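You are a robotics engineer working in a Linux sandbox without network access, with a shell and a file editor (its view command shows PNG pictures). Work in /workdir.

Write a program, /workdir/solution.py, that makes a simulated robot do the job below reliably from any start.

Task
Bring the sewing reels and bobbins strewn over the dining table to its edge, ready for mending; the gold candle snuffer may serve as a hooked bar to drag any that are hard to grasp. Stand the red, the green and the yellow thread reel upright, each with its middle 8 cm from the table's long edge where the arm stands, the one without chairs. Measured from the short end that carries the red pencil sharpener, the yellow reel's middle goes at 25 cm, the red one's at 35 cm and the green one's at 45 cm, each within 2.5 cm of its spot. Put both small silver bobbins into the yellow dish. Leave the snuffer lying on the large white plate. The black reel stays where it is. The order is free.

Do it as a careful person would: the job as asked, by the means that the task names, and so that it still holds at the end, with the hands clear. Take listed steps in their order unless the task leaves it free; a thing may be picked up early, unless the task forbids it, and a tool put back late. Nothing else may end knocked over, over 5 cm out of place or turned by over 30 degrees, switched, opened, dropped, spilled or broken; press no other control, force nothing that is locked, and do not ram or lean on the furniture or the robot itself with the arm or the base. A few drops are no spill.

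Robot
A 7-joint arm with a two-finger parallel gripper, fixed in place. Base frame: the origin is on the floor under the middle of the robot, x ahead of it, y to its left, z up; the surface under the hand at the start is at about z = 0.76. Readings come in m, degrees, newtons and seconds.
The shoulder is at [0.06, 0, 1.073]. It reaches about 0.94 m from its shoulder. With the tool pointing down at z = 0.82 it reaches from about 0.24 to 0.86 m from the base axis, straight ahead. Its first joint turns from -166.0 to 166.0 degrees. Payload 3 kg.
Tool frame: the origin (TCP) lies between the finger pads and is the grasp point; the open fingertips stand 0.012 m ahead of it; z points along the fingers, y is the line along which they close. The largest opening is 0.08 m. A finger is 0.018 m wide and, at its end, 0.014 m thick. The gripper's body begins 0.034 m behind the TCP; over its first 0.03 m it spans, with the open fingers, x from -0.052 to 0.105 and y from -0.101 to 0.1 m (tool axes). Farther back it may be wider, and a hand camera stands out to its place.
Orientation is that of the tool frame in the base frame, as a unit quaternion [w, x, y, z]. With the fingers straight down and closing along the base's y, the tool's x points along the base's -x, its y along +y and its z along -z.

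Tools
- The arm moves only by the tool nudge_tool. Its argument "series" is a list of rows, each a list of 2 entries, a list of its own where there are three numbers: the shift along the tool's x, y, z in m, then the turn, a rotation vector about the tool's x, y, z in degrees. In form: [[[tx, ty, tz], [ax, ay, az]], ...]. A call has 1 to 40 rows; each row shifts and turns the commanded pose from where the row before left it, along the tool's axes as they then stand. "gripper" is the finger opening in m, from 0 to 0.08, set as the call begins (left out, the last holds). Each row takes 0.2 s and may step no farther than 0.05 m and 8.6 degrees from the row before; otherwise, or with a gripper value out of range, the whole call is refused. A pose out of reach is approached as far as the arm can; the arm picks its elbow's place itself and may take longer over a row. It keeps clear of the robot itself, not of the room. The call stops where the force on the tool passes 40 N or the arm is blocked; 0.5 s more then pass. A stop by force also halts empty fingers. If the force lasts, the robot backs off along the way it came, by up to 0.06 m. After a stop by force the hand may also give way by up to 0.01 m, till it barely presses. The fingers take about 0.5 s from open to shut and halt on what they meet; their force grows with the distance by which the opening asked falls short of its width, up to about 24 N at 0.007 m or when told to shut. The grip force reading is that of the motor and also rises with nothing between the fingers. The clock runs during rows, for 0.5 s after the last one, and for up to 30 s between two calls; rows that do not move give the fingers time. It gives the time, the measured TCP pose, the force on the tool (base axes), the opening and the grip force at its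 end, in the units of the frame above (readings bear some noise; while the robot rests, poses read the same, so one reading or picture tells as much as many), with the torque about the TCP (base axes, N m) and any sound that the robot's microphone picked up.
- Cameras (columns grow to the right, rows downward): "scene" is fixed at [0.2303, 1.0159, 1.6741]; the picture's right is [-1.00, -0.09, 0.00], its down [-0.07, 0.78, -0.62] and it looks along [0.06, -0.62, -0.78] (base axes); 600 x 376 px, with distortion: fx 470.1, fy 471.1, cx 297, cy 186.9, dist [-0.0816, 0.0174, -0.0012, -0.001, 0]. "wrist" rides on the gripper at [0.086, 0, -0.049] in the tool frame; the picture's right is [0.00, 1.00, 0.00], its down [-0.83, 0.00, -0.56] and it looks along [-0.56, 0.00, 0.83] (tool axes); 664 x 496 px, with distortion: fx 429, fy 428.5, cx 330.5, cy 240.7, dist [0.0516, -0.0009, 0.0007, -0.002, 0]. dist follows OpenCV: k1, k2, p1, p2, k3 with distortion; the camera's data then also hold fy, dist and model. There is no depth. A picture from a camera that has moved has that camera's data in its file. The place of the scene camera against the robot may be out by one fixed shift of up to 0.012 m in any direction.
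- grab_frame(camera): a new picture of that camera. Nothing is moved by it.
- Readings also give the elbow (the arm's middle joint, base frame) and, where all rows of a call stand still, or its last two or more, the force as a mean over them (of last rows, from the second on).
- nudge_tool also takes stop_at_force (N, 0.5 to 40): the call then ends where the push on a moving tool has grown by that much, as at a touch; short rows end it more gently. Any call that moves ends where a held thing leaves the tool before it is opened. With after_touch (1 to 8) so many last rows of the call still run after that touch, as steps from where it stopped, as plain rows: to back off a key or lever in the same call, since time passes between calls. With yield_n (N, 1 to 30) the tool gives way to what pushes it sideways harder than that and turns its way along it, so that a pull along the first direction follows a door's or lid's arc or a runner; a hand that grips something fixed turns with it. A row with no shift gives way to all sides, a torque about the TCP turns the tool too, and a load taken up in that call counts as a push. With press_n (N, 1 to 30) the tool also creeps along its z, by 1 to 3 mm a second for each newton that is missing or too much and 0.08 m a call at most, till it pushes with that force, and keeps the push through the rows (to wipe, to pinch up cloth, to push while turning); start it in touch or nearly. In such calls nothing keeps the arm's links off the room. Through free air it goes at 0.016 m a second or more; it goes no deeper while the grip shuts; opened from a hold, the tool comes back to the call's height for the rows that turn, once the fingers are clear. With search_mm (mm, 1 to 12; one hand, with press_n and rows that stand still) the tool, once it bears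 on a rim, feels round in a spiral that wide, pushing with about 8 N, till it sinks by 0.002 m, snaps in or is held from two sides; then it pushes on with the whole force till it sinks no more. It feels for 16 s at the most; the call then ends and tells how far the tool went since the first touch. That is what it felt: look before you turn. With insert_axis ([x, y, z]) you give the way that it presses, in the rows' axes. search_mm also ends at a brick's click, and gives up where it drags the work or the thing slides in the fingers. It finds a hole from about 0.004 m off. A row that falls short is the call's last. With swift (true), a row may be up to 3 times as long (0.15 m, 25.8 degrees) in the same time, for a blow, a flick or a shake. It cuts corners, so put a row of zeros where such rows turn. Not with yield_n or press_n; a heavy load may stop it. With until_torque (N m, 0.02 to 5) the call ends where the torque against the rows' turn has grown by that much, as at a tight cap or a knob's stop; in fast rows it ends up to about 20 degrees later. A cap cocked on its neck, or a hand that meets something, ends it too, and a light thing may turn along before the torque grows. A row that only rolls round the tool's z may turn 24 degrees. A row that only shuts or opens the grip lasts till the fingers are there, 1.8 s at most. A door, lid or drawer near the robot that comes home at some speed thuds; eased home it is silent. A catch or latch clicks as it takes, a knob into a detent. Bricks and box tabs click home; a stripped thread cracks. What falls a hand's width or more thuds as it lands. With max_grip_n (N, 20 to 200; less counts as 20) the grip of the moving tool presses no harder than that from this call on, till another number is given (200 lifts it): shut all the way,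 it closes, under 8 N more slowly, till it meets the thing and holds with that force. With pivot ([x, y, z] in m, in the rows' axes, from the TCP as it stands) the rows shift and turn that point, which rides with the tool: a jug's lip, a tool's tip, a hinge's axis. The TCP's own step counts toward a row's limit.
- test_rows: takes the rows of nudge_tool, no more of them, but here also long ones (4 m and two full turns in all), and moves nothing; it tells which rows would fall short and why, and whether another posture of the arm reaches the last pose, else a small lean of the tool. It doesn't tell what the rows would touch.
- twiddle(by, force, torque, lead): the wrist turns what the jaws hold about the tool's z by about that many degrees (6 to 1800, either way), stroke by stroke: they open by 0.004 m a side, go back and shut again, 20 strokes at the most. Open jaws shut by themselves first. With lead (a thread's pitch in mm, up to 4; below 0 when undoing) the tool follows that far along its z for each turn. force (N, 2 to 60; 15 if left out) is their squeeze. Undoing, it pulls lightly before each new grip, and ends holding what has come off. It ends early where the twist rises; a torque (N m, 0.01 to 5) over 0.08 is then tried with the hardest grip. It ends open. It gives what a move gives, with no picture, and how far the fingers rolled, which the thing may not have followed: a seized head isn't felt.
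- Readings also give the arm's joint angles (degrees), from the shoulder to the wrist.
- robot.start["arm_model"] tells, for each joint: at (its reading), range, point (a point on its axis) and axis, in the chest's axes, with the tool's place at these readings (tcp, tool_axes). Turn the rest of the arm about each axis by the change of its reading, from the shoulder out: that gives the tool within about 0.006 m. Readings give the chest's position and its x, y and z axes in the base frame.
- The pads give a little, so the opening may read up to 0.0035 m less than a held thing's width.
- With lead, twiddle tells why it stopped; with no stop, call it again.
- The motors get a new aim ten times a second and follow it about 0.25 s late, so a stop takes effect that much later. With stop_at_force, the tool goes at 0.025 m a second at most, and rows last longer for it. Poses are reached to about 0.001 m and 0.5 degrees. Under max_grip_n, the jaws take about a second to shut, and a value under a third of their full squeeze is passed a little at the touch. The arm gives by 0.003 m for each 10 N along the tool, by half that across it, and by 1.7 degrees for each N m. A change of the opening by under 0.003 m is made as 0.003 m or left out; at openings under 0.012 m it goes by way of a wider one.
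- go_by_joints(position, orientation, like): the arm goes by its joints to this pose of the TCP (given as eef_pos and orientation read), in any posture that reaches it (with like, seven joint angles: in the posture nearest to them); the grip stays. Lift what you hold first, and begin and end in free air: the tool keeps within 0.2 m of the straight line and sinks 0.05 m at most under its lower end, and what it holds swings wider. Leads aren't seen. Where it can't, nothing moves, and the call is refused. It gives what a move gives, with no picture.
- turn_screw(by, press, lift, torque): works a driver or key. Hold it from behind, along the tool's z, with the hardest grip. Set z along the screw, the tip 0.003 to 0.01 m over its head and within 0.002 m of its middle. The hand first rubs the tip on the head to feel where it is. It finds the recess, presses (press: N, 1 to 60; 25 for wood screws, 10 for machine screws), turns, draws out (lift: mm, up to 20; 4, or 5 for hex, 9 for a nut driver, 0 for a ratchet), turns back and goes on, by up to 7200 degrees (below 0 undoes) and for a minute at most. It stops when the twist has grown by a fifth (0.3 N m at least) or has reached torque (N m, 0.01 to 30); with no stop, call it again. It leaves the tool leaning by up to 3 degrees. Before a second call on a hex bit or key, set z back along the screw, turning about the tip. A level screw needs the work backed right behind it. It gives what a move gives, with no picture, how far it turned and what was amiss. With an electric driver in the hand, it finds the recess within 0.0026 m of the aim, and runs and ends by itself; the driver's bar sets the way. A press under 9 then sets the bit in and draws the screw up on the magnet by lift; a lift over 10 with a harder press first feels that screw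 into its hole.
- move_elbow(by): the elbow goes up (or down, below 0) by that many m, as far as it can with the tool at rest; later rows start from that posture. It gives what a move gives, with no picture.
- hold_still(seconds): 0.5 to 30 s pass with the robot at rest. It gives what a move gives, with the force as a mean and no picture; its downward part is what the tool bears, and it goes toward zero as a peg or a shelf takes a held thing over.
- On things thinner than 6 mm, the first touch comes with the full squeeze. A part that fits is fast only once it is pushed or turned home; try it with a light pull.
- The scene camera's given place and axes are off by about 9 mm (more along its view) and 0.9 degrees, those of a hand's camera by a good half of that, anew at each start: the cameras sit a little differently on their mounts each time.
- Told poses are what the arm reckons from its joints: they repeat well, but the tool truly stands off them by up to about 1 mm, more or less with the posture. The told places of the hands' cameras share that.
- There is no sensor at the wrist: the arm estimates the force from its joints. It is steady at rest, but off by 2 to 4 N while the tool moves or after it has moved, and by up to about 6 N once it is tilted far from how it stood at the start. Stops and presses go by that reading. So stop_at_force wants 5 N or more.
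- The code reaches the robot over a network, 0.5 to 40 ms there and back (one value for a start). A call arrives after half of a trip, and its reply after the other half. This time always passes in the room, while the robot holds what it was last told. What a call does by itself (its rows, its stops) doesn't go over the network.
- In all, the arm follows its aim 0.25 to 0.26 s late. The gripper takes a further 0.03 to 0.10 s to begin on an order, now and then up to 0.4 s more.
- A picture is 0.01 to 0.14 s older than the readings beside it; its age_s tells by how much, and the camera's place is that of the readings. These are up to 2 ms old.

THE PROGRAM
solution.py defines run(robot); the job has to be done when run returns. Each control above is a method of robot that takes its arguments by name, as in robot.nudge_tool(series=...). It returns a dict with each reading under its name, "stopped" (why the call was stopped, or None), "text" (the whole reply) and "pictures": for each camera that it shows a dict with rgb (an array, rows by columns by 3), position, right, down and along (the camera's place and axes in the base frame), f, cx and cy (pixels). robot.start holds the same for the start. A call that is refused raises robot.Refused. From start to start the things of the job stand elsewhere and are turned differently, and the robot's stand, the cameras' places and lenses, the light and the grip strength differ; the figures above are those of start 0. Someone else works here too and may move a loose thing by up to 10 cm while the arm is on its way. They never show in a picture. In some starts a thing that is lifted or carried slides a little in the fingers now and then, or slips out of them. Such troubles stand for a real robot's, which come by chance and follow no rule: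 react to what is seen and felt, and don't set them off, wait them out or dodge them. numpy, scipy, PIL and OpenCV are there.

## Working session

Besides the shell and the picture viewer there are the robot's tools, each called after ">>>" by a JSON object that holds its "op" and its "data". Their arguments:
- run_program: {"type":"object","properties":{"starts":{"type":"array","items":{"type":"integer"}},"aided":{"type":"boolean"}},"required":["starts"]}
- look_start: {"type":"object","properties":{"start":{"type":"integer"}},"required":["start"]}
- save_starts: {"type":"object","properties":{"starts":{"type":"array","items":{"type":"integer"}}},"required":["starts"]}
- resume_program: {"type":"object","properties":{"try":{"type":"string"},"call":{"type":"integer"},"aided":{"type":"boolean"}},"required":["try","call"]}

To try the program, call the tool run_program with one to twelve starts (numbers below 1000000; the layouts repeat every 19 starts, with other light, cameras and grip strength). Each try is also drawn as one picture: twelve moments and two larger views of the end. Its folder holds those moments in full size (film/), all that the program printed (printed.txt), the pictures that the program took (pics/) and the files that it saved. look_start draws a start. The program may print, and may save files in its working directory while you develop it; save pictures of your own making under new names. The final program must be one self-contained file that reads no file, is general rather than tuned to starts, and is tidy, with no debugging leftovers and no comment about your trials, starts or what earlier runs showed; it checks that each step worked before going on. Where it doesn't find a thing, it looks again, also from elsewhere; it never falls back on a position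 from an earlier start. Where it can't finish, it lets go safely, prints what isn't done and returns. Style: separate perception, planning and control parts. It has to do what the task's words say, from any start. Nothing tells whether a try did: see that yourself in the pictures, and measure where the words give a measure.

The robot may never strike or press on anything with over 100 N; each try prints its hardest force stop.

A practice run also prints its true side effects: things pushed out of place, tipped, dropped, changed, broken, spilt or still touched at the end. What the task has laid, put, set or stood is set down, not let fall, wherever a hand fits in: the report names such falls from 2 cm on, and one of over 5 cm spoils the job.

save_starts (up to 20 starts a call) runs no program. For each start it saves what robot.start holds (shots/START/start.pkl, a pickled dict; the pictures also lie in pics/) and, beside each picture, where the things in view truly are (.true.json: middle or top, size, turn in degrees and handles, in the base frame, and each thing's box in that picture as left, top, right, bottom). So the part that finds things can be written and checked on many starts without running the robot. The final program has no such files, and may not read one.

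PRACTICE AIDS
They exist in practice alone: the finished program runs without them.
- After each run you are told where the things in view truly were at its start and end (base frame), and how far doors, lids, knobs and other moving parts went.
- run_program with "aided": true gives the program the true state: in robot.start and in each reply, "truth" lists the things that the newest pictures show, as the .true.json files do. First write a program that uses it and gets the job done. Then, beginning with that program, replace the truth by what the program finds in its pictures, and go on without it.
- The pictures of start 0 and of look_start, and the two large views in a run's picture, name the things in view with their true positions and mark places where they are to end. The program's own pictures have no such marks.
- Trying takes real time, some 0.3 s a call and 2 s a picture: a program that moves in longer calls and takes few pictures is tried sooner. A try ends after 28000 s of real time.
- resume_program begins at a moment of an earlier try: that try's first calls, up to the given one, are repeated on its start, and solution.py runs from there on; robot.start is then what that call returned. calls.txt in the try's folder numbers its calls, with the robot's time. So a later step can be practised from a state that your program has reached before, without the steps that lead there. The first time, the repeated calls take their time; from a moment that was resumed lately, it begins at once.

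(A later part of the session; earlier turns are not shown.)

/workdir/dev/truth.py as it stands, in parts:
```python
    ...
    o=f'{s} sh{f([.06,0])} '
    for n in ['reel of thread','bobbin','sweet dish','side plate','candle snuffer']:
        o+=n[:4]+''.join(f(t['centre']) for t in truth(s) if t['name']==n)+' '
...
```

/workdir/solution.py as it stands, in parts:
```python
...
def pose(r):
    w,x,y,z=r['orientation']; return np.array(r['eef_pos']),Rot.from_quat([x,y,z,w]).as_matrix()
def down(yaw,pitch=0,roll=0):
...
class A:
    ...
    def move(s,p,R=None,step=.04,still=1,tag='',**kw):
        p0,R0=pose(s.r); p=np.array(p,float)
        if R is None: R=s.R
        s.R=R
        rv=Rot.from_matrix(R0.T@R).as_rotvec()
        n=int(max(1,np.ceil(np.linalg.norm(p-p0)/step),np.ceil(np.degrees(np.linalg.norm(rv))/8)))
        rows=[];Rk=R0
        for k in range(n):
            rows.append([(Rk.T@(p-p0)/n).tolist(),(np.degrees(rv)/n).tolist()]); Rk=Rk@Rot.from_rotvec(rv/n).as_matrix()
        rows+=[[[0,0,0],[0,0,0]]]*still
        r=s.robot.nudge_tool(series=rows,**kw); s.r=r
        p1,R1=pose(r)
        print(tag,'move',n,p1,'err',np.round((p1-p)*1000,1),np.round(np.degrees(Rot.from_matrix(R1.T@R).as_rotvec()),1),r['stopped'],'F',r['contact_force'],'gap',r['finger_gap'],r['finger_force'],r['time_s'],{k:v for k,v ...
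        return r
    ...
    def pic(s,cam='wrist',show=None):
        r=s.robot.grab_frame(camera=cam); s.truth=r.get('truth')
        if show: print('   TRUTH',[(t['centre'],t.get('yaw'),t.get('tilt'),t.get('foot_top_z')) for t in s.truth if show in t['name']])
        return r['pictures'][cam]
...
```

View /workdir/dev/m.png

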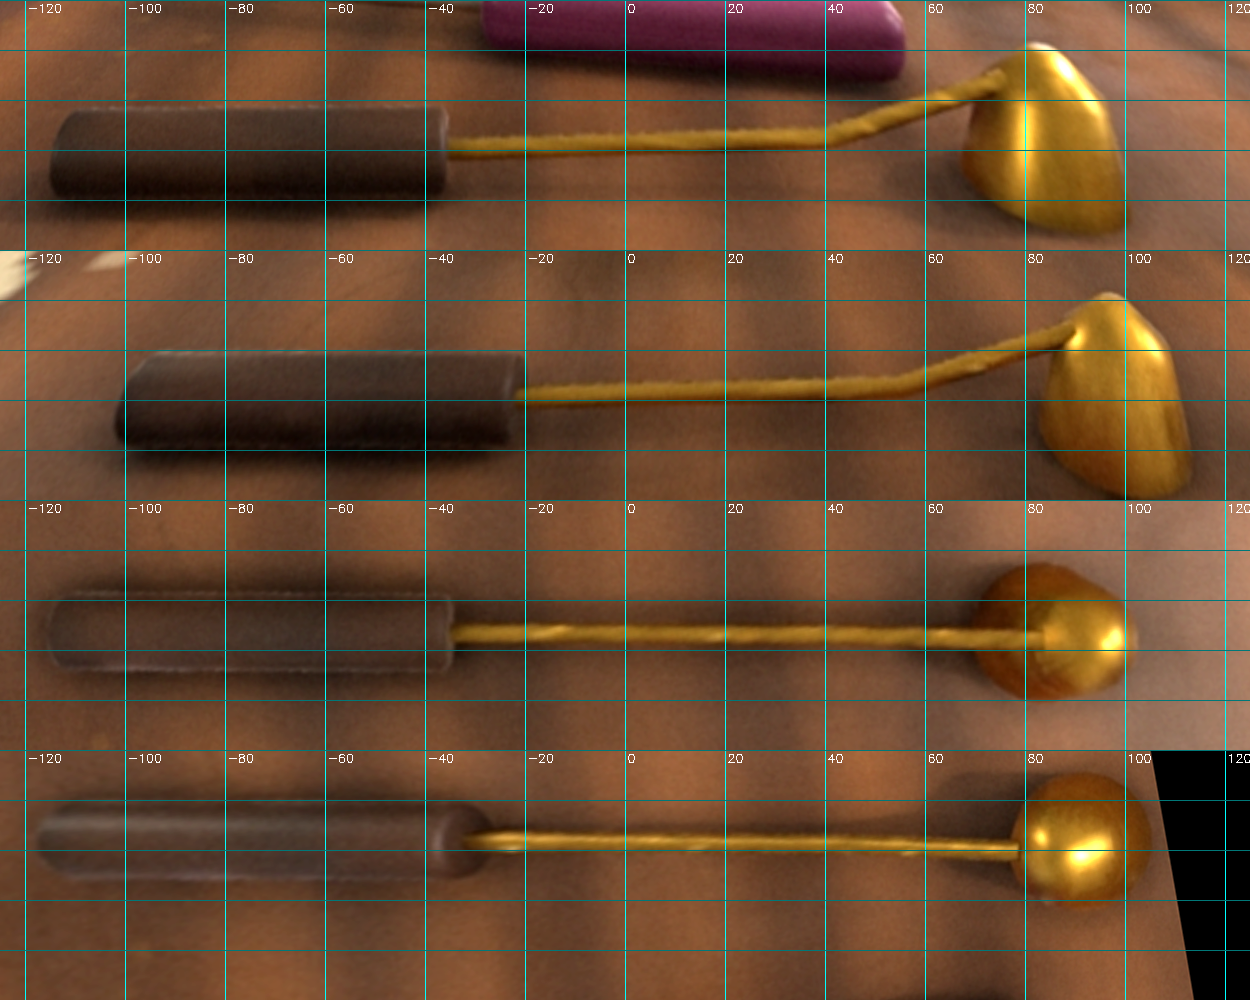

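```bash
cd /workdir; cat > dev/aided.py <<'E'
import math, pickle
from dataclasses import dataclass, replace
import cv2, numpy as np
from scipy.spatial.transform import Rotation
np.set_printoptions(suppress=True,precision=4,linewidth=200)
TABLE_Z=.76; TIP=.0125
FLIP=np.diag([-1.,1.,-1.])
def heading(a): return np.array([math.cos(math.radians(a)),math.sin(math.radians(a))])
def bearing(v): return math.degrees(math.atan2(v[1],v[0]))
def wrap(a,lo=-180.): return (a-lo)%360+lo
@dataclass(frozen=True)
class Pose:
    at: np.ndarray; yaw: float; pitch: float=0.; roll: float=0.
    @property
    def axes(s): return FLIP@Rotation.from_euler('ZXY',[-s.yaw,s.roll,s.pitch],degrees=True).as_matrix()
    def shifted(s,d): return replace(s,at=s.at+d)
    def backed(s,d): return s.shifted(-d*s.axes[:,2])
    def at_z(s,z): return replace(s,at=np.array([*s.at[:2],z]))
SH=np.array([.06,0,1.073])
def twist(p): return wrap(p.yaw-bearing(p.at-SH),-135)
def stretch(p):
    z=p.axes[:,2]; F=p.at-.2094*z+0*z-SH; a=F@z; r=np.linalg.norm(F-a*z)
    return math.hypot(a,r-.088)
def ok(p,lim=.712): return stretch(p)<lim and -105<twist(p)<195 and np.linalg.norm((p.at-SH)[:2])>.22
class Arm:
    def __init__(s,robot): s.robot=robot; s.r=robot.start; s.pose=s.measured(); s.log=[]
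    def measured(s):
        w,x,y,z=s.r['orientation']; a=Rotation.from_matrix(FLIP@Rotation.from_quat([x,y,z,w]).as_matrix()).as_euler('ZXY',degrees=True)
        return Pose(np.array(s.r['eef_pos']),-a[0],a[2],a[1])
    def rows(s,path):
        rows=[];prev=s.pose
        for p in path:
            R=prev.axes
            rows.append([(R.T@(p.at-prev.at)).tolist(),Rotation.from_matrix(R.T@p.axes).as_rotvec(degrees=True).tolist()]);prev=p
        return rows
    def follow(s,path,**kw):
        for k in range(0,len(path),40):
            part=path[k:k+40]
            s.r=s.robot.nudge_tool(series=s.rows(part),**kw); m=s.measured()
            e=np.linalg.norm(m.at-part[-1].at)
            if s.r['stopped'] or e>.003:
                print('   !',s.r['time_s'],'err',np.round((m.at-part[-1].at)*1000,1),(s.r['stopped'] or '')[:150],s.r['contact_force'],s.r['finger_gap'],s.r['joint angles'],[k for k in s.r if 'short' in k or 'sound' in k or 'hear' in k]); s.pose=m
                if s.r['stopped']: return s.r['stopped']
            else: s.pose=part[-1]
    def line(s,goal,step=.03,**kw):
        a=s.pose; n=max(1,math.ceil(np.linalg.norm(goal.at-a.at)/step))
        return s.follow([replace(goal,at=a.at+(goal.at-a.at)*k/n) for k in range(1,n+1)],**kw)
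    def travel(s,goal,step=.04,**kw):
        def co(p): d=(p.at-SH)[:2]; return np.array([np.linalg.norm(d),bearing(d),p.at[2],twist(p),p.pitch,p.roll])
        a,b=co(s.pose),co(goal); d=b-a
        n=max(1,math.ceil(max(math.hypot(d[0],math.radians(d[1])*max(a[0],b[0]),d[2])/step,(abs(d[1]+d[3])+abs(d[4])+abs(d[5]))/8)))
        path=[]
        for k in range(1,n+1):
            c=a+d*k/n; path.append(Pose(np.array([*(SH[:2]+c[0]*heading(c[1])),c[2]]),c[1]+c[3],c[4],c[5]))
        return s.follow(path+[goal],**kw)
    def grip(s,w,n=3):
        st=s.follow([s.pose]*n,gripper=w); print('   grip',w,s.r['finger_gap'],s.r['finger_force']); return st
    def pic(s,tag):
        r=s.robot.grab_frame(camera='wrist'); p=dict(r['pictures']['wrist']); s.p=p; s.truth=r['truth']
        q=dict(p); q['rgb']=cv2.imencode('.png',p['rgb'])[1]; q.update(tag=tag,truth=r['truth'],gap=s.r['finger_gap'],tcp=s.measured().at,axes=s.measured().axes,t=s.r['time_s']); s.log.append(q)
def view_pose(xy,yaw,d,pitch=0):
    for pull in np.arange(0,.5,.01):
        q=xy-pull*heading(bearing(xy-SH[:2])); R=Pose(None,yaw,pitch).axes
        p=Pose(np.array([*q,.775])-R@np.array([-.562,0,.827])*d-R@np.array([.086,0,-.049]),yaw,pitch)
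        if stretch(p)<.70: break
    v=(p.at-SH)[:2]
    if np.linalg.norm(v)<.25: p=replace(p,at=np.array([*(SH[:2]+.25*heading(bearing(v))),p.at[2]]))
    return p
def project(p,X):
    Y=(np.asarray(X,float)-p['position'])@np.array([p['right'],p['down'],p['along']]).T
    return np.array([p['f']*Y[0]/Y[2]+p['cx'],p['fy']*Y[1]/Y[2]+p['cy']])
def run(robot):
    a=Arm(robot)
    try: job(a,robot)
    finally: pickle.dump(a.log,open('log.pkl','wb'))
def job(a,robot):
    W={}
    def absorb(T):
        cnt={}
        for t in T:
            if 'centre' not in t: continue
            L=W.setdefault(t['name'],[]); c=np.array(t['centre'])
            if t['name'] in('reel of thread','bobbin'):
                cnt.setdefault(t['name'],[]).append(t)
            elif not L: L.append(dict(t))
            elif len(L)==1 and t['name']!='two rand coin':
                if np.linalg.norm(c-L[0]['centre'])>.01 and c[2]<.785 and t['name']!=held[0]: print('  MOVED',t['name'],L[0]['centre'],c,t.get('yaw'))
                L[0].update(t)
        for n,ts in cnt.items():
            L=W[n]; free=list(L); rest=[]
            for t in ts:
                m=[o for o in free if np.linalg.norm(np.array(o['centre'])-t['centre'])<.006]
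                if m: m[0].update(t); free=[o for o in free if o is not m[0]]
                else: rest.append(t)
            for t in rest:
                if len(L)<(4 if n[0]=='r' else 2) and surveying[0]: L.append(dict(t)); continue
                if not free: continue
                c=[o for o in free if o is held[1]] or free
                o=min(c,key=lambda o:np.linalg.norm(np.array(o['centre'])-t['centre']))
                if o is not held[1]: print('  MOVED',n,o['centre'],t['centre'],t['tilt'])
                o.update(t); free=[x for x in free if x is not o]
    held=[None,None]; surveying=[True]
    def pic(tag): a.pic(tag); absorb(a.truth)
    T=robot.start['truth']; f=[t for t in T if t['name'].startswith('front')][0]
    n=f['yaw']+90; u=heading(n+90); v=heading(n); corner=np.array(f['top'][:2])-.95*u-.135*v
    tp=lambda x,y: corner+x*u+y*v
    u0=(SH[:2]-corner)@u
    az=bearing(a.pose.at-SH)
    a.travel(Pose(np.array([*(SH[:2]+.3*heading(az)),1.08]),az,15),gripper=.08); pic('first')
    for x,y,dy,d,pt in [(u0+.42,.15,25,.42,0),(u0+.12,.18,-20,.42,0),(u0+.05,.45,0,.42,0),(u0-.15,.18,20,.42,0),(.15,.15,-45,.42,0),(.05,.55,-25,.45,-12),(.2,.12,80,.38,0),(u0,.12,160,.38,0),(u0+.3,.12,-60,.38,0)]:
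        p=view_pose(tp(x,y),n+dy,d,pt); print('view',p.at,round(twist(p)),round(stretch(p),3))
        a.travel(p); pic('survey')
    surveying[0]=False
    R=W['reel of thread']
    for o in R:
        cols=[]
        for q in a.log:
            c=np.array(o['centre']); d=q['position']-c
            if np.linalg.norm(d[:2])<.5*d[2]: continue
            px=project(q,c+[*(.011*d[:2]/np.linalg.norm(d[:2])),-.004]).round().astype(int)
            if 5<px[0]<659 and 5<px[1]<370: cols.append(cv2.imdecode(q['rgb'],1)[px[1]-2:px[1]+3,px[0]-2:px[0]+3].mean((0,1)))
        o['rgb']=np.median(cols,0)
    R.sort(key=lambda o:np.linalg.norm(np.array(o['centre'][:2])-tp(.08,.16))); R[0]['col']='black'
    S=sorted(R[1:],key=lambda o:o['rgb'][0]/o['rgb'][1]); print([o['rgb'] for o in S])
    goals={}
    for o,c,x in zip(S,['green','yellow','red'],[.45,.25,.35]): o['col']=c; o['goal']=tp(x,.08)
    def discs(skip):
        out=[]
        for nm,r in [('reel of thread',.013),('bobbin',.011),('sweet dish',.04),('side plate',.1),('tin of shoe polish',.036),('sponge',.05)]:
            out+=[(np.array(o['centre'][:2]),r) for o in W.get(nm,[]) if o is not skip]
        for nm in ['candle snuffer','long lighter']:
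            for o in W.get(nm,[]):
                if o is not skip: out+=[(np.array(o['centre'][:2])+s*heading(o['yaw']),.014) for s in np.linspace(-.095,.095,9)]
        return out
    def best_yaw(xy,skip,gap):
        D=discs(skip); az=bearing(xy-SH[:2])
        def cost(y):
            c=min(np.linalg.norm(xy+sg*(gap/2+.01)*heading(y+90)-p)-r-.015 for p,r in D for sg in(-1,1))
            return -min(c,.02)+abs(y-az)*1e-5
        return min(az+np.arange(-90,91,10),key=cost)
    def up(z=.88):
        if a.pose.at[2]<z-.005: a.line(a.pose.at_z(z))
    def guarded(goal,slack=.003):
        for k in range(3):
            st=a.line(goal,.005,stop_at_force=6)
            if not st or a.pose.at[2]-goal.at[2]<slack: return st
        return st
    def pick(o,z,gap,name):
        for attempt in range(6):
            up(); xy=np.array(o['centre'][:2]); yaw=best_yaw(xy,o,gap)
            a.travel(Pose(np.array([*xy,.89]),yaw),gripper=gap); pic('hover '+name)
            if o['tilt']>10: print('  LYING',o); a.travel(view_pose(xy,yaw+60,.2)); pic('lying'); a.travel(view_pose(xy,yaw,.35)); pic('lying'); return False
            if np.linalg.norm(xy-o['centre'][:2])>.004: continue
            a.line(a.pose.at_z(z+.042)); pic('near '+name)
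            if np.linalg.norm(xy-o['centre'][:2])>.004: continue
            guarded(a.pose.at_z(z)); pic('at '+name)
            if np.linalg.norm(xy-o['centre'][:2])>.004: continue
            a.grip(0); held[:]=[o['name'],o]
            if a.r['finger_gap']>.015: return True
            a.grip(gap)
        return False
    def lost(o,st):
        print('  LOST',st); pic('lost'); a.grip(.06); xy=a.pose.at[:2]; up(); a.travel(view_pose(xy,a.pose.yaw,.35),gripper=.08); pic('after loss'); print('  now',o['centre'],o['yaw'],o['tilt']); held[:]=[None,None]
    def rel(o):
        m=a.measured(); print('   in hand',np.round(1000*m.axes.T@(o['centre']-m.at),1),o['tilt'],a.r['finger_gap'])
    def reel(o,goal):
        for k in range(3):
            print('REEL',o['col'],o['centre'],goal)
            if not pick(o,.788,.055,'reel'): return
            st=a.line(a.pose.at_z(.842))
            if not st: pic('held reel'); rel(o); st=a.travel(Pose(np.array([*goal,.842]),best_yaw(goal,o,.045)),.025)
            if not st: pic('held reel'); rel(o); st=a.line(a.pose.at_z(.806))
            if st or a.r['finger_gap']<.015: lost(o,st); continue
            guarded(a.pose.at_z(.78),.014); pic('down reel'); rel(o)
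            a.grip(.045); up(); pic('placed reel'); print('  placed',o['centre'],o['tilt']); held[:]=[None,None]; return
    def bobbin(o,side):
        dish=W['sweet dish'][0]
        for k in range(3):
            print('BOBBIN',o['centre'])
            if not pick(o,TABLE_Z+TIP+.004,.045,'bobbin'): return
            st=a.line(a.pose.at_z(.84))
            if not st: pic('held bobbin'); rel(o)
            while not st:
                xy=np.array(dish['centre'][:2]); yaw=bearing(xy-SH[:2])
                st=a.travel(Pose(np.array([*(xy+side*.009*heading(yaw)),.85]),yaw),.025)
                if st: break
                pic('over dish'); rel(o)
                if np.linalg.norm(xy-dish['centre'][:2])<.003: break
            if st or a.r['finger_gap']<.015: lost(o,st); continue
            st=guarded(a.pose.at_z(.784+TIP))
            a.grip(.0245); up(); pic('placed bobbin'); print('  placed',np.array(o['centre'])-dish['centre'],o['tilt'],dish['yaw']); held[:]=[None,None]; return
    def sn_plan(o):
        c=np.array(o['centre'][:2]); best=None
        for s,h,w in [(-.04,.0075,.015),(-.055,.0075,.015),(-.07,.0075,.015),(-.085,.0075,.015),(-.097,.0075,.015),(-.01,.0085,.0035),(.01,.009,.0035),(.035,.0097,.0035),(.063,.0155,.0035)]:
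            gap=w+.016
            for flip in(0,180):
                for pitch in range(-15,41,5):
                    for roll in range(-27,28,3):
                        R=Pose(None,o['yaw']+flip,pitch,roll).axes
                        tips=np.array([[x,y,TIP] for x in(-.009,.009) for y in(-gap/2-.014,gap/2+.014)])@R.T
                        zt=.0015-tips[:,2].min()
                        # depth of the axis behind the fingertips, along the fingers
                        back=(zt-h)/-R[2,2]
                        if TIP-back+.009*abs(math.tan(math.radians(pitch)))<.004: continue
                        p=Pose(np.array([*(c+s*heading(o['yaw'])),TABLE_Z+h])-back*R[:,2],o['yaw']+flip,pitch,roll)
                        body=np.array([[x,y,-.034] for x,y in[(-.052,-.101),(-.052,.101),(.035,-.101),(.035,.101),(.105,-.03),(.105,.03)]])@R.T+p.at
                        if body[:,2].min()<TABLE_Z+.006 or not ok(p,.716): continue
                        cost=abs(s+.03)*100+abs(pitch)*.3+abs(roll)*.6+max(0,stretch(p)-.69)*800+(w<.01)*4+abs(twist(p))*.01
                        if best is None or cost<best[0]: best=(cost,p,s,gap)
        return best
    def snuffer():
        o=W['candle snuffer'][0]; plate=W['side plate'][0]
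        for k in range(6):
            up(.93); c=np.array(o['centre'][:2]); az=bearing(c-SH[:2])
            for dy in(35,-35): a.travel(view_pose(c,az+dy,.28),gripper=.08); pic('snuffer view')
            c=np.array(o['centre'][:2]); b=sn_plan(o); print('SNUFFER',o['centre'],o['yaw'],o['tilt'],b)
            if b is None: return
            _,p,s,gap=b; print('  stretch',stretch(p),twist(p))
            a.travel(p.backed(.10),gripper=gap); pic('hover snuffer')
            if np.linalg.norm(c-o['centre'][:2])>.004: continue
            a.line(p.backed(.04)); pic('near snuffer')
            if np.linalg.norm(c-o['centre'][:2])>.004: a.line(p.backed(.1)); continue
            guarded(p); print('  at',(a.measured().at-p.at)*1000,a.measured().pitch-p.pitch,a.measured().roll-p.roll,a.r['joint angles']); pic('at snuffer'); a.grip(0); held[:]=[o['name'],o]
            st=a.line(p.shifted(np.array([*(-.015*heading(az)),.07])),.015); pic('held snuffer'); rel(o)
            if st or o['centre'][2]<.8: lost(o,st); continue
            off=p.yaw-o['yaw']
            for j in range(3):
                pc=np.array(plate['centre'][:2]); cands=[]
                for y in range(0,360,10):
                    q=replace(p,yaw=y+off,at=np.array([*(pc-.025*heading(y)+Rotation.from_euler('z',y+off-p.yaw,degrees=True).apply([*(p.at[:2]-c),0])[:2]),p.at[2]+.07]))
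                    if ok(q,.69): cands.append((abs(twist(q)-twist(p)),y,q))
                q=min(cands)[2]; st=a.travel(q,.025)
                if st: break
                pic('over plate'); rel(o)
                if np.linalg.norm(pc-plate['centre'][:2])<.004: break
            if st or o['centre'][2]<.8: lost(o,st); continue
            a.line(q.at_z(p.at[2]+.035)); guarded(q.at_z(p.at[2]),.03); pic('down snuffer'); print('  down',a.pose.at[2]-p.at[2],o['centre'],o['tilt'],o['foot_top_z'])
            a.grip(gap); a.line(a.pose.backed(.08)); up(.93); a.travel(view_pose(pc,bearing(pc-SH[:2]),.33),gripper=.08); pic('placed snuffer'); print('  placed',np.array(o['centre'])-plate['centre'],o['yaw'],o['tilt'],o['foot_top_z']); held[:]=[None,None]; return
    for o,side in zip(W['bobbin'],(1,-1)): bobbin(o,side)
    todo=list(S)
    while todo:
        o=max(todo,key=lambda o:min(np.linalg.norm(o['goal']-x['centre'][:2]) for x in R if x is not o)); todo=[x for x in todo if x is not o]
        reel(o,o['goal'])
    snuffer()
    up(.93)
    for x,y,dy in[(u0+.1,.15,0),(.35,.12,0)]:
        a.travel(view_pose(tp(x,y),n+dy,.36),gripper=.08); pic('final')
E
cp dev/aided.py solution.py
```

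```text
(no output)
```

>>> {"op": "run_program", "data": {"starts": [16,5], "aided": true}}

```text
start 16: the program ran to its end; ended at 159 s after 129 calls; force stops 0; side effects: none; picture: runs/006_start16/film.png
truly, at the start (base frame, m): reel of thread middle [0.512, 0.102, 0.78], turned 93.0 degrees; front of the dining table top [0.035, 0.578, 0.76], turned -44.0 degrees; reel of thread middle [0.206, 0.299, 0.78], turned 60.0 degrees; reel of thread middle [0.252, 0.402, 0.78], turned -152.0 degrees; bobbin middle [0.335, 0.448, 0.766], turned -99.0 degrees; sweet dish middle [0.173, 0.371, 0.778], turned 37.0 degrees; bobbin middle [0.617, 0.104, 0.766], turned -68.0 degrees; candle snuffer middle [0.6, 0.667, 0.774], turned 139.0 degrees; side plate middle [0.035, 0.588, 0.77], turned 54.0 degrees; sponge middle [0.534, 0.403, 0.776]; tin of shoe polish middle [0.62, 0.291, 0.768], turned -44.0 degrees; long lighter middle [0.43, 0.555, 0.77], turned 46.0 degrees; long lighter button middle [0.418, 0.542, 0.784], slid to -0.0 (shut 0.0, open 0.005); shoe brush middle [0.704, 0.377, 0.778], turned -34.0 degrees
truly, at the end (base frame, m): reel of thread middle [0.5, 0.052, 0.78], turned 85.0 degrees; front of the dining table top [0.035, 0.578, 0.76], turned -44.0 degrees; reel of thread middle [0.428, 0.121, 0.78], turned -16.0 degrees; reel of thread middle [0.357, 0.19, 0.78], turned -163.0 degrees; bobbin middle [0.175, 0.38, 0.77], turned -82.0 degrees; sweet dish middle [0.173, 0.372, 0.778], turned 41.0 degrees; candle snuffer middle [0.06, 0.599, 0.791], turned -170.0 degrees; side plate middle [0.035, 0.588, 0.77], turned 54.0 degrees; reel of thread middle [0.675, -0.012, 0.78], turned -44.0 degrees; tin of shoe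 polish middle [0.62, 0.291, 0.768], turned -44.0 degrees; sponge middle [0.534, 0.403, 0.776]
truly, parts that move: long lighter button slides from 0 (shut) to 5 (open) mm: -0 at the start, -0 to -0 on the way, -0 at the end; tv remote three key slides from 0 (shut) to 2 (open) mm: -0 at the start, -0 to -0 on the way, -0 at the end; tv remote two key slides from 0 (shut) to 2 (open) mm: -0 at the start, -0 to -0 on the way, -0 at the end; tv remote one key slides from 0 (shut) to 2 (open) mm: -0 at the start, -0 to -0 on the way, -0 at the end; pencil sharpener crank turns from 0 (shut) to 360 (open) degrees: 0 at the start, 0 to 0 on the way, 0 at the end; calculator equals key slides from 0 (shut) to 2 (open) mm: -0 at the start, -0 to -0 on the way, -0 at the end; calculator back key slides from 0 (shut) to 2 (open) mm: -0 at the start, -0 to -0 on the way, -0 at the end; tv remote channel down key slides from 0 (shut) to 2 (open) mm: -0 at the start, -0 to -0 on the way, -0 at the end

   grip 0 0.0188 37.5
   in hand [-0.5 -0.2  9.4] 0 0.0188
   in hand [-0.5  0.   9.5] 0 0.0188
   grip 0.0245 0.0248 0.0
  placed [-0.003 -0.016 -0.004] 90 41.0
REEL yellow [0.512, 0.102, 0.78] [0.5003 0.0522]
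   grip 0 0.0224 36.9
   in hand [-0.1 -0.  10.7] 0 0.0224
   in hand [ 0.1 -0.1 10.2] 0 0.0224
   ! 83.0 err [-0.5  0.4 10.1] stopped in row 5: the force on the tool changed by as much as was asked; the commanded pose now lies on the row's line, as far along as the tool got [-0.5, 0.5, 1.5] 0.0224 [-27.6, 21.7, 28.3, 145.2, -33.1, 18.4, 23.8] []
   in hand [-0.1 -0.7 10.1] 0 0.0224
   grip 0.045 0.0444 0.1
  placed [0.5, 0.052, 0.78] 0
REEL green [0.252, 0.402, 0.78] [0.3565 0.1911]
   grip 0 0.0224 37.5
   in hand [0.7 0.6 6.1] 0 0.0224
   in hand [ 1.  -0.2  6.3] 0 0.0224
   ! 100.0 err [ 1.1 -0.4  5.9] stopped in row 6: the force on the tool changed by as much as was asked; the commanded pose now lies on the row's line, as far along as the tool got [-0.3, 0.8, -0.4] 0.022 [-10.8, 15.5, 32.1, 159.1, -48.8, 11.4, 35.6] []
   in hand [ 0.9 -0.2  5.9] 0 0.022
   grip 0.045 0.0452 0.0
  placed [0.357, 0.19, 0.78] 0
REEL red [0.206, 0.299, 0.78] [0.4284 0.1216]
   grip 0 0.0228 37.0
   in hand [ 0.2  0.5 10.3] 1 0.0228
   in hand [ 0.4 -0.3 10.5] 1 0.0228
   ! 117.7 err [-0.2  0.1 10. ] stopped in row 5: the force on the tool changed by as much as was asked; the commanded pose now lies on the row's line, as far along as the tool got [-0.9, 1.1, -0.7] 0.0228 [-106.7, -21.5, 136.0, 152.7, 52.4, 18.9, -37.8] []
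   in hand [ 0.4 -0.6 10. ] 0 0.0228
   grip 0.045 0.0448 0.1
  placed [0.428, 0.121, 0.78] 0
SNUFFER [0.6, 0.667, 0.774] 139.0 0 (42.43048394381375, Pose(at=array([0.5504, 0.706 , 0.7826]), yaw=139.0, pitch=0, roll=24), 0.063, 0.0195)
  stretch 0.7073657859800164 83.785515980056
  at [ 1.2145 -0.3529 -0.8793] 0.05450910904791425 -0.3047293915493796 [-108.8, -82.2, 143.7, 42.7, 43.2, 40.1, -95.5]
   grip 0 0.0028 37.1
   in hand [61.3 -5.3 10.4] 8 0.0028
   in hand [61.9 -5.4 10.4] 8 0.0028
   ! 146.0 err [ 0.9  1.1 18.6]  [-0.2, -0.2, 0.3] 0.0028 [-60.9, -28.7, 164.9, 127.4, 59.5, 2.1, -135.6] []
   ! 146.9 err [ 1.1  1.1 50.6]  [0.1, -0.3, 0.6] 0.0028 [-60.8, -29.2, 164.9, 127.0, 61.1, 2.1, -136.9] []
  down 0.05062068650641727 [0.059, 0.599, 0.826] 8 [0.808, 0.844]
   grip 0.0195 0.02 0.1
  placed [0.025 0.011 0.021] -170.0 11 [0.77, 0.812]
   ! 158.7 err [0.6 2.4 3.3]  [-0.5, 1.3, -0.5] 0.0796 [-6.4, -40.5, 19.1, 160.8, 14.1, 58.8, -45.3] []

start 5: the program ran to its end; ended at 150 s after 129 calls; force stops 0; side effects: none; picture: runs/006_start5/film.png
truly, at the start (base frame, m): reel of thread middle [0.512, 0.252, 0.78], turned -102.0 degrees; front of the dining table top [0.175, 0.679, 0.76], turned -43.0 degrees; reel of thread middle [0.424, 0.387, 0.78], turned -134.0 degrees; reel of thread middle [0.606, 0.443, 0.78], turned -76.0 degrees; bobbin middle [0.503, 0.404, 0.766], turned -111.0 degrees; sweet dish middle [0.309, 0.472, 0.778], turned 7.0 degrees; bobbin middle [0.75, 0.211, 0.766], turned 97.0 degrees; candle snuffer middle [0.686, 0.637, 0.774], turned 51.0 degrees; side plate middle [0.135, 0.712, 0.77], turned 131.0 degrees
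truly, at the end (base frame, m): reel of thread middle [0.649, 0.16, 0.78], turned -118.0 degrees; front of the dining table top [0.175, 0.679, 0.76], turned -43.0 degrees; reel of thread middle [0.577, 0.229, 0.78], turned -157.0 degrees; reel of thread middle [0.504, 0.298, 0.78], turned -81.0 degrees; bobbin middle [0.314, 0.481, 0.77], turned -103.0 degrees; sweet dish middle [0.309, 0.473, 0.778], turned 7.0 degrees; bobbin middle [0.302, 0.457, 0.774], turned 162.0 degrees; candle snuffer middle [0.135, 0.686, 0.791], turned 90.0 degrees; side plate middle [0.135, 0.712, 0.77], turned 131.0 degrees; reel of thread middle [0.829, 0.105, 0.78], turned -43.0 degrees; tin of shoe polish middle [0.767, 0.407, 0.768], turned -43.0 degrees
truly, parts that move: tv remote three key slides from 0 (shut) to 2 (open) mm: -0 at the start, -0 to -0 on the way, -0 at the end; tv remote two key slides from 0 (shut) to 2 (open) mm: -0 at the start, -0 to -0 on the way, -0 at the end; tv remote one key slides from 0 (shut) to 2 (open) mm: -0 at the start, -0 to -0 on the way, -0 at the end; calculator equals key slides from 0 (shut) to 2 (open) mm: -0 at the start, -0 to -0 on the way, -0 at the end; long lighter button slides from 0 (shut) to 5 (open) mm: -0 at the start, -0 to -0 on the way, -0 at the end; pencil sharpener crank turns from 0 (shut) to 360 (open) degrees: 0 at the start, 0 to 0 on the way, 0 at the end; tv remote channel down key slides from 0 (shut) to 2 (open) mm: -0 at the start, -0 to -0 on the way, -0 at the end; tv remote channel up key slides from 0 (shut) to 2 (open) mm: -0 at the start, -0 to -0 on the way, -0 at the end

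   grip 0.0245 0.0248 0.0
  placed [-0.007 -0.016 -0.004] 90 7.0
REEL yellow [0.512, 0.252, 0.78] [0.6494 0.1614]
   grip 0 0.0226 30.0
   in hand [-1.  -0.2  6.3] 0 0.0226
   ! 80.2 err [-2.4 -1.6 -1.3]  [-0.2, 0.1, 0.0] 0.0226 [14.1, 29.2, 1.2, 114.6, -0.9, 35.9, 0.4] []
   in hand [-2.  -0.3  6.7] 0 0.0226
   ! 83.0 err [0.3 0.3 6.6] stopped in row 6: the force on the tool changed by as much as was asked; the commanded pose now lies on the row's line, as far along as the tool got [-0.5, -0.9, 2.3] 0.0226 [14.2, 36.0, 1.0, 113.0, -1.0, 31.0, 1.0] []
   in hand [-1.6 -0.5  6.6] 0 0.0226
   grip 0.045 0.0455 0.1
  placed [0.649, 0.16, 0.78] 0
REEL green [0.606, 0.443, 0.78] [0.5032 0.2978]
   grip 0 0.0229 29.6
   in hand [-1.4 -0.5  7.4] 0 0.0229
   in hand [-1.5 -0.   7.1] 0 0.0229
   ! 98.9 err [-0.4 -0.1  7. ] stopped in row 6: the force on the tool changed by as much as was asked; the commanded pose now lies on the row's line, as far along as the tool got [-0.6, -2.0, -0.5] 0.0229 [25.8, 27.8, 7.2, 129.3, -8.6, 23.3, 5.9] []
   in hand [-1.2 -0.4  7. ] 0 0.0229
   grip 0.045 0.0448 0.1
  placed [0.504, 0.298, 0.78] 0
REEL red [0.424, 0.387, 0.78] [0.5763 0.2296]
   grip 0 0.0229 30.3
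   in hand [-0.9 -0.3  7.5] 0 0.0229
   in hand [-0.8 -0.   8. ] 0 0.0229
   ! 114.5 err [0.2 0.  7.7] stopped in row 6: the force on the tool changed by as much as was asked; the commanded pose now lies on the row's line, as far along as the tool got [-0.4, -1.4, 0.1] 0.0229 [18.1, 31.0, 5.4, 122.6, -5.5, 26.7, 3.5] []
   in hand [-0.6  0.1  7.7] 0 0.0229
   grip 0.045 0.0451 0.0
  placed [0.577, 0.229, 0.78] 0
  MOVED five rand coin [0.512, 0.832, 0.765] [0.585 0.819 0.765] -102.0
SNUFFER [0.686, 0.637, 0.774] 51.0 0 (9.761805697219888, Pose(at=array([0.6241, 0.5605, 0.7754]), yaw=51.0, pitch=-10, roll=0), -0.097, 0.031)
  stretch 0.6808053550841093 6.180569721988775
  at [ 0.4177  0.062  -0.2729] 0.14160503519501688 0.3458355164984529 [37.1, 65.0, 11.8, 63.6, -14.0, 42.8, 0.1]
   grip 0 0.0148 29.9
   in hand [-96.4   0.1  18.4] 0 0.0148
   in hand [-96.3   0.   19.2] 1 0.0148
   ! 140.3 err [1.2 0.6 8.9] stopped in row 8: the force on the tool changed by as much as was asked; the commanded pose now lies on the row's line, as far along as the tool got [-0.7, -2.7, 2.9] 0.0148 [61.0, 35.6, 18.4, 121.7, -29.7, 16.2, 13.3] []
  down 0.008927069488345096 [0.136, 0.685, 0.802] 11 [0.767, 0.837]
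   grip 0.031 0.0307 0.1
  placed [ 0.    -0.026  0.021] 90.0 8 [0.771, 0.811]
```

```bash
cd /workdir; for d in $(ls -d runs/* | tail -2); do echo == $d; grep -v "^view\|grip 0" $d/printed.txt | sed 's/the force on the tool changed.*got/F/; s/the force on the tool changed.*as far[^[]*/F /' | cut -c1-200; done
```

```text
== runs/006_start16
[array([33.82, 48.74, 28.38]), array([87.24, 71.  , 36.44]), array([64.08, 23.96, 20.92])]
BOBBIN [0.335, 0.448, 0.766]
  MOVED five rand coin [0.448, 0.707, 0.765] [0.376 0.722 0.765] -117.0
  MOVED five rand coin [0.376, 0.722, 0.765] [0.448 0.707 0.765] -103.0
  MOVED five rand coin [0.448, 0.707, 0.765] [0.376 0.722 0.765] -117.0
  MOVED five rand coin [0.376, 0.722, 0.765] [0.448 0.707 0.765] -103.0
  MOVED five rand coin [0.448, 0.707, 0.765] [0.376 0.722 0.765] -117.0
  MOVED five rand coin [0.376, 0.722, 0.765] [0.448 0.707 0.765] -103.0
  MOVED five rand coin [0.448, 0.707, 0.765] [0.376 0.722 0.765] -117.0
  MOVED five rand coin [0.376, 0.722, 0.765] [0.448 0.707 0.765] -103.0
   in hand [-0.4 -0.2 10.4] 0 0.0188
   in hand [-0.8 -0.2 10.6] 0 0.0188
  placed [ 0.002  0.008 -0.008] 0 40.0
BOBBIN [0.617, 0.104, 0.766]
   in hand [-0.5 -0.2  9.4] 0 0.0188
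   in hand [-0.5  0.   9.5] 0 0.0188
  placed [-0.003 -0.016 -0.004] 90 41.0
REEL yellow [0.512, 0.102, 0.78] [0.5003 0.0522]
   in hand [-0.1 -0.  10.7] 0 0.0224
   in hand [ 0.1 -0.1 10.2] 0 0.0224
   ! 83.0 err [-0.5  0.4 10.1] stopped in row 5: F [-0.5, 0.5, 1.5] 0.0224 [-27.6, 21.7, 28.3, 145.2, -33.1, 18.4, 23.8] []
   in hand [-0.1 -0.7 10.1] 0 0.0224
  placed [0.5, 0.052, 0.78] 0
REEL green [0.252, 0.402, 0.78] [0.3565 0.1911]
   in hand [0.7 0.6 6.1] 0 0.0224
   in hand [ 1.  -0.2  6.3] 0 0.0224
   ! 100.0 err [ 1.1 -0.4  5.9] stopped in row 6: F [-0.3, 0.8, -0.4] 0.022 [-10.8, 15.5, 32.1, 159.1, -48.8, 11.4, 35.6] []
   in hand [ 0.9 -0.2  5.9] 0 0.022
  placed [0.357, 0.19, 0.78] 0
REEL red [0.206, 0.299, 0.78] [0.4284 0.1216]
   in hand [ 0.2  0.5 10.3] 1 0.0228
   in hand [ 0.4 -0.3 10.5] 1 0.0228
   ! 117.7 err [-0.2  0.1 10. ] stopped in row 5: F [-0.9, 1.1, -0.7] 0.0228 [-106.7, -21.5, 136.0, 152.7, 52.4, 18.9, -37.8] []
   in hand [ 0.4 -0.6 10. ] 0 0.0228
  placed [0.428, 0.121, 0.78] 0
SNUFFER [0.6, 0.667, 0.774] 139.0 0 (42.43048394381375, Pose(at=array([0.5504, 0.706 , 0.7826]), yaw=139.0, pitch=0, roll=24), 0.063, 0.0195)
  stretch 0.7073657859800164 83.785515980056
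  at [ 1.2145 -0.3529 -0.8793] 0.05450910904791425 -0.3047293915493796 [-108.8, -82.2, 143.7, 42.7, 43.2, 40.1, -95.5]
   in hand [61.3 -5.3 10.4] 8 0.0028
   in hand [61.9 -5.4 10.4] 8 0.0028
   ! 146.0 err [ 0.9  1.1 18.6]  [-0.2, -0.2, 0.3] 0.0028 [-60.9, -28.7, 164.9, 127.4, 59.5, 2.1, -135.6] []
   ! 146.9 err [ 1.1  1.1 50.6]  [0.1, -0.3, 0.6] 0.0028 [-60.8, -29.2, 164.9, 127.0, 61.1, 2.1, -136.9] []
  down 0.05062068650641727 [0.059, 0.599, 0.826] 8 [0.808, 0.844]
  placed [0.025 0.011 0.021] -170.0 11 [0.77, 0.812]
   ! 158.7 err [0.6 2.4 3.3]  [-0.5, 1.3, -0.5] 0.0796 [-6.4, -40.5, 19.1, 160.8, 14.1, 58.8, -45.3] []
== runs/006_start5
  MOVED five rand coin [0.585, 0.819, 0.765] [0.512 0.832 0.765] -116.0
[array([40.86, 56.94, 37.72]), array([52.26, 37.34, 12.16]), array([52.88, 24.12, 21.72])]
BOBBIN [0.503, 0.404, 0.766]
   in hand [-0.  -0.6 10.2] 0 0.0189
   in hand [-1.  -0.6 10.9] 0 0.0189
  placed [ 0.005  0.008 -0.008] 0 8.0
BOBBIN [0.75, 0.211, 0.766]
   in hand [-1.6 -0.7 10.9] 0 0.0189
   in hand [-2.2 -0.2 11. ] 0 0.0189
  placed [-0.007 -0.016 -0.004] 90 7.0
REEL yellow [0.512, 0.252, 0.78] [0.6494 0.1614]
   in hand [-1.  -0.2  6.3] 0 0.0226
   ! 80.2 err [-2.4 -1.6 -1.3]  [-0.2, 0.1, 0.0] 0.0226 [14.1, 29.2, 1.2, 114.6, -0.9, 35.9, 0.4] []
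   in hand [-2.  -0.3  6.7] 0 0.0226
   ! 83.0 err [0.3 0.3 6.6] stopped in row 6: F [-0.5, -0.9, 2.3] 0.0226 [14.2, 36.0, 1.0, 113.0, -1.0, 31.0, 1.0] []
   in hand [-1.6 -0.5  6.6] 0 0.0226
  placed [0.649, 0.16, 0.78] 0
REEL green [0.606, 0.443, 0.78] [0.5032 0.2978]
   in hand [-1.4 -0.5  7.4] 0 0.0229
   in hand [-1.5 -0.   7.1] 0 0.0229
   ! 98.9 err [-0.4 -0.1  7. ] stopped in row 6: F [-0.6, -2.0, -0.5] 0.0229 [25.8, 27.8, 7.2, 129.3, -8.6, 23.3, 5.9] []
   in hand [-1.2 -0.4  7. ] 0 0.0229
  placed [0.504, 0.298, 0.78] 0
REEL red [0.424, 0.387, 0.78] [0.5763 0.2296]
   in hand [-0.9 -0.3  7.5] 0 0.0229
   in hand [-0.8 -0.   8. ] 0 0.0229
   ! 114.5 err [0.2 0.  7.7] stopped in row 6: F [-0.4, -1.4, 0.1] 0.0229 [18.1, 31.0, 5.4, 122.6, -5.5, 26.7, 3.5] []
   in hand [-0.6  0.1  7.7] 0 0.0229
  placed [0.577, 0.229, 0.78] 0
  MOVED five rand coin [0.512, 0.832, 0.765] [0.585 0.819 0.765] -102.0
SNUFFER [0.686, 0.637, 0.774] 51.0 0 (9.761805697219888, Pose(at=array([0.6241, 0.5605, 0.7754]), yaw=51.0, pitch=-10, roll=0), -0.097, 0.031)
  stretch 0.6808053550841093 6.180569721988775
  at [ 0.4177  0.062  -0.2729] 0.14160503519501688 0.3458355164984529 [37.1, 65.0, 11.8, 63.6, -14.0, 42.8, 0.1]
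   in hand [-96.4   0.1  18.4] 0 0.0148
   in hand [-96.3   0.   19.2] 1 0.0148
   ! 140.3 err [1.2 0.6 8.9] stopped in row 8: F [-0.7, -2.7, 2.9] 0.0148 [61.0, 35.6, 18.4, 121.7, -29.7, 16.2, 13.3] []
  down 0.008927069488345096 [0.136, 0.685, 0.802] 11 [0.767, 0.837]
  placed [ 0.    -0.026  0.021] 90.0 8 [0.771, 0.811]
```

```bash
cd /workdir; python3 - <<'E'
s=open('dev/aided.py').read()
s=s.replace("class Arm:","""LOG=open('dbg.txt','w')
def print(*a): LOG.write(' '.join(map(str,a))+'\\n'); LOG.flush()
def posture(p):
    z=p.axes[:,2]; F=p.at-.2094*z-SH; side=F-(F@z)*z; W=F-.088*side/np.linalg.norm(side)
    d=min(np.linalg.norm(W),.719); L1,L2=.3266,.3928
    bend=math.degrees(math.acos((d*d-L1*L1-L2*L2)/(2*L1*L2))); lift=math.degrees(math.acos((d*d+L1*L1-L2*L2)/(2*L1*d)))
    j2=math.degrees(math.acos(W[2]/np.linalg.norm(W)))-lift-14.6; j4=bend+26.8; az=bearing(W)
    lean=math.degrees(math.atan2(z[:2]@heading(az),-z[2]))
    return [az,j2,0,j4,0,180-lean-j2-j4,-twist(p)]
class Arm:
    def go(s,goal,gripper=None):
        if gripper is not None and abs(s.r['finger_gap']-gripper)>.003: s.follow([s.pose],gripper=gripper)
        x,y,z,w=Rotation.from_matrix(goal.axes).as_quat(); t=s.r['time_s']
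        try: s.r=s.robot.go_by_joints(position=goal.at.tolist(),orientation=[w,x,y,z],like=posture(goal))
        except s.robot.Refused as e: print('  REFUSED',e); return s.travel(goal)
        print('   go',round(s.r['time_s']-t,1),np.round(1000*(s.measured().at-goal.at),1),np.round(np.array(s.r['joint angles'])-posture(goal)).astype(int),s.r['stopped'])
        s.pose=goal if not s.r['stopped'] else s.measured()
""")
s=s.replace("a.travel(view_pose","a.go(view_pose").replace("a.travel(p); pic('survey')","a.go(p); pic('survey')").replace("a.travel(Pose(np.array([*xy,.89]),yaw),gripper=gap)","a.go(Pose(np.array([*(xy-off*heading(yaw)),.90]),yaw),gripper=gap)").replace("a.travel(p.backed(.10),gripper=gap)","a.go(p.backed(.12),gripper=gap)").replace("def up(z=.88)","def up(z=.90)")
s=s.replace("def pick(o,z,gap,name)","def pick(o,z,gap,name,off=0)").replace("TIP+.004,.045,'bobbin')","TIP+.004,.045,'bobbin',side*.004)").replace("side*.009*heading","side*.0075*heading")
s=s.replace("len(L)==1 and t['name']!='two rand coin'","len(L)==1 and 'coin' not in t['name']")
s=s.replace("cost=abs(s+.03)*100+","cost=(s<-.075)*10+abs(s+.03)*100+")
s=s.replace("a.line(q.at_z(p.at[2]+.035)); guarded(q.at_z(p.at[2]),.03)","""ax=np.array([*heading(q.yaw-off+90),0]); T=Rotation.from_rotvec(3.5*ax,degrees=True).as_matrix(); e=Rotation.from_matrix(FLIP@T@q.axes).as_euler('ZXY',degrees=True); q=Pose(q.at,-e[0],e[2],e[1]); zc=p.at[2]+.020-(s+.075)*.061
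            a.line(q.at_z(zc+.015),.015); guarded(q.at_z(zc-(.002 if s<-.06 else .01)),.03); print('  contact',a.pose.at[2]-zc,s)""")
open('dev/aided.py','w').write(s)
E
cp dev/aided.py solution.py
```

```text
(no output)
```

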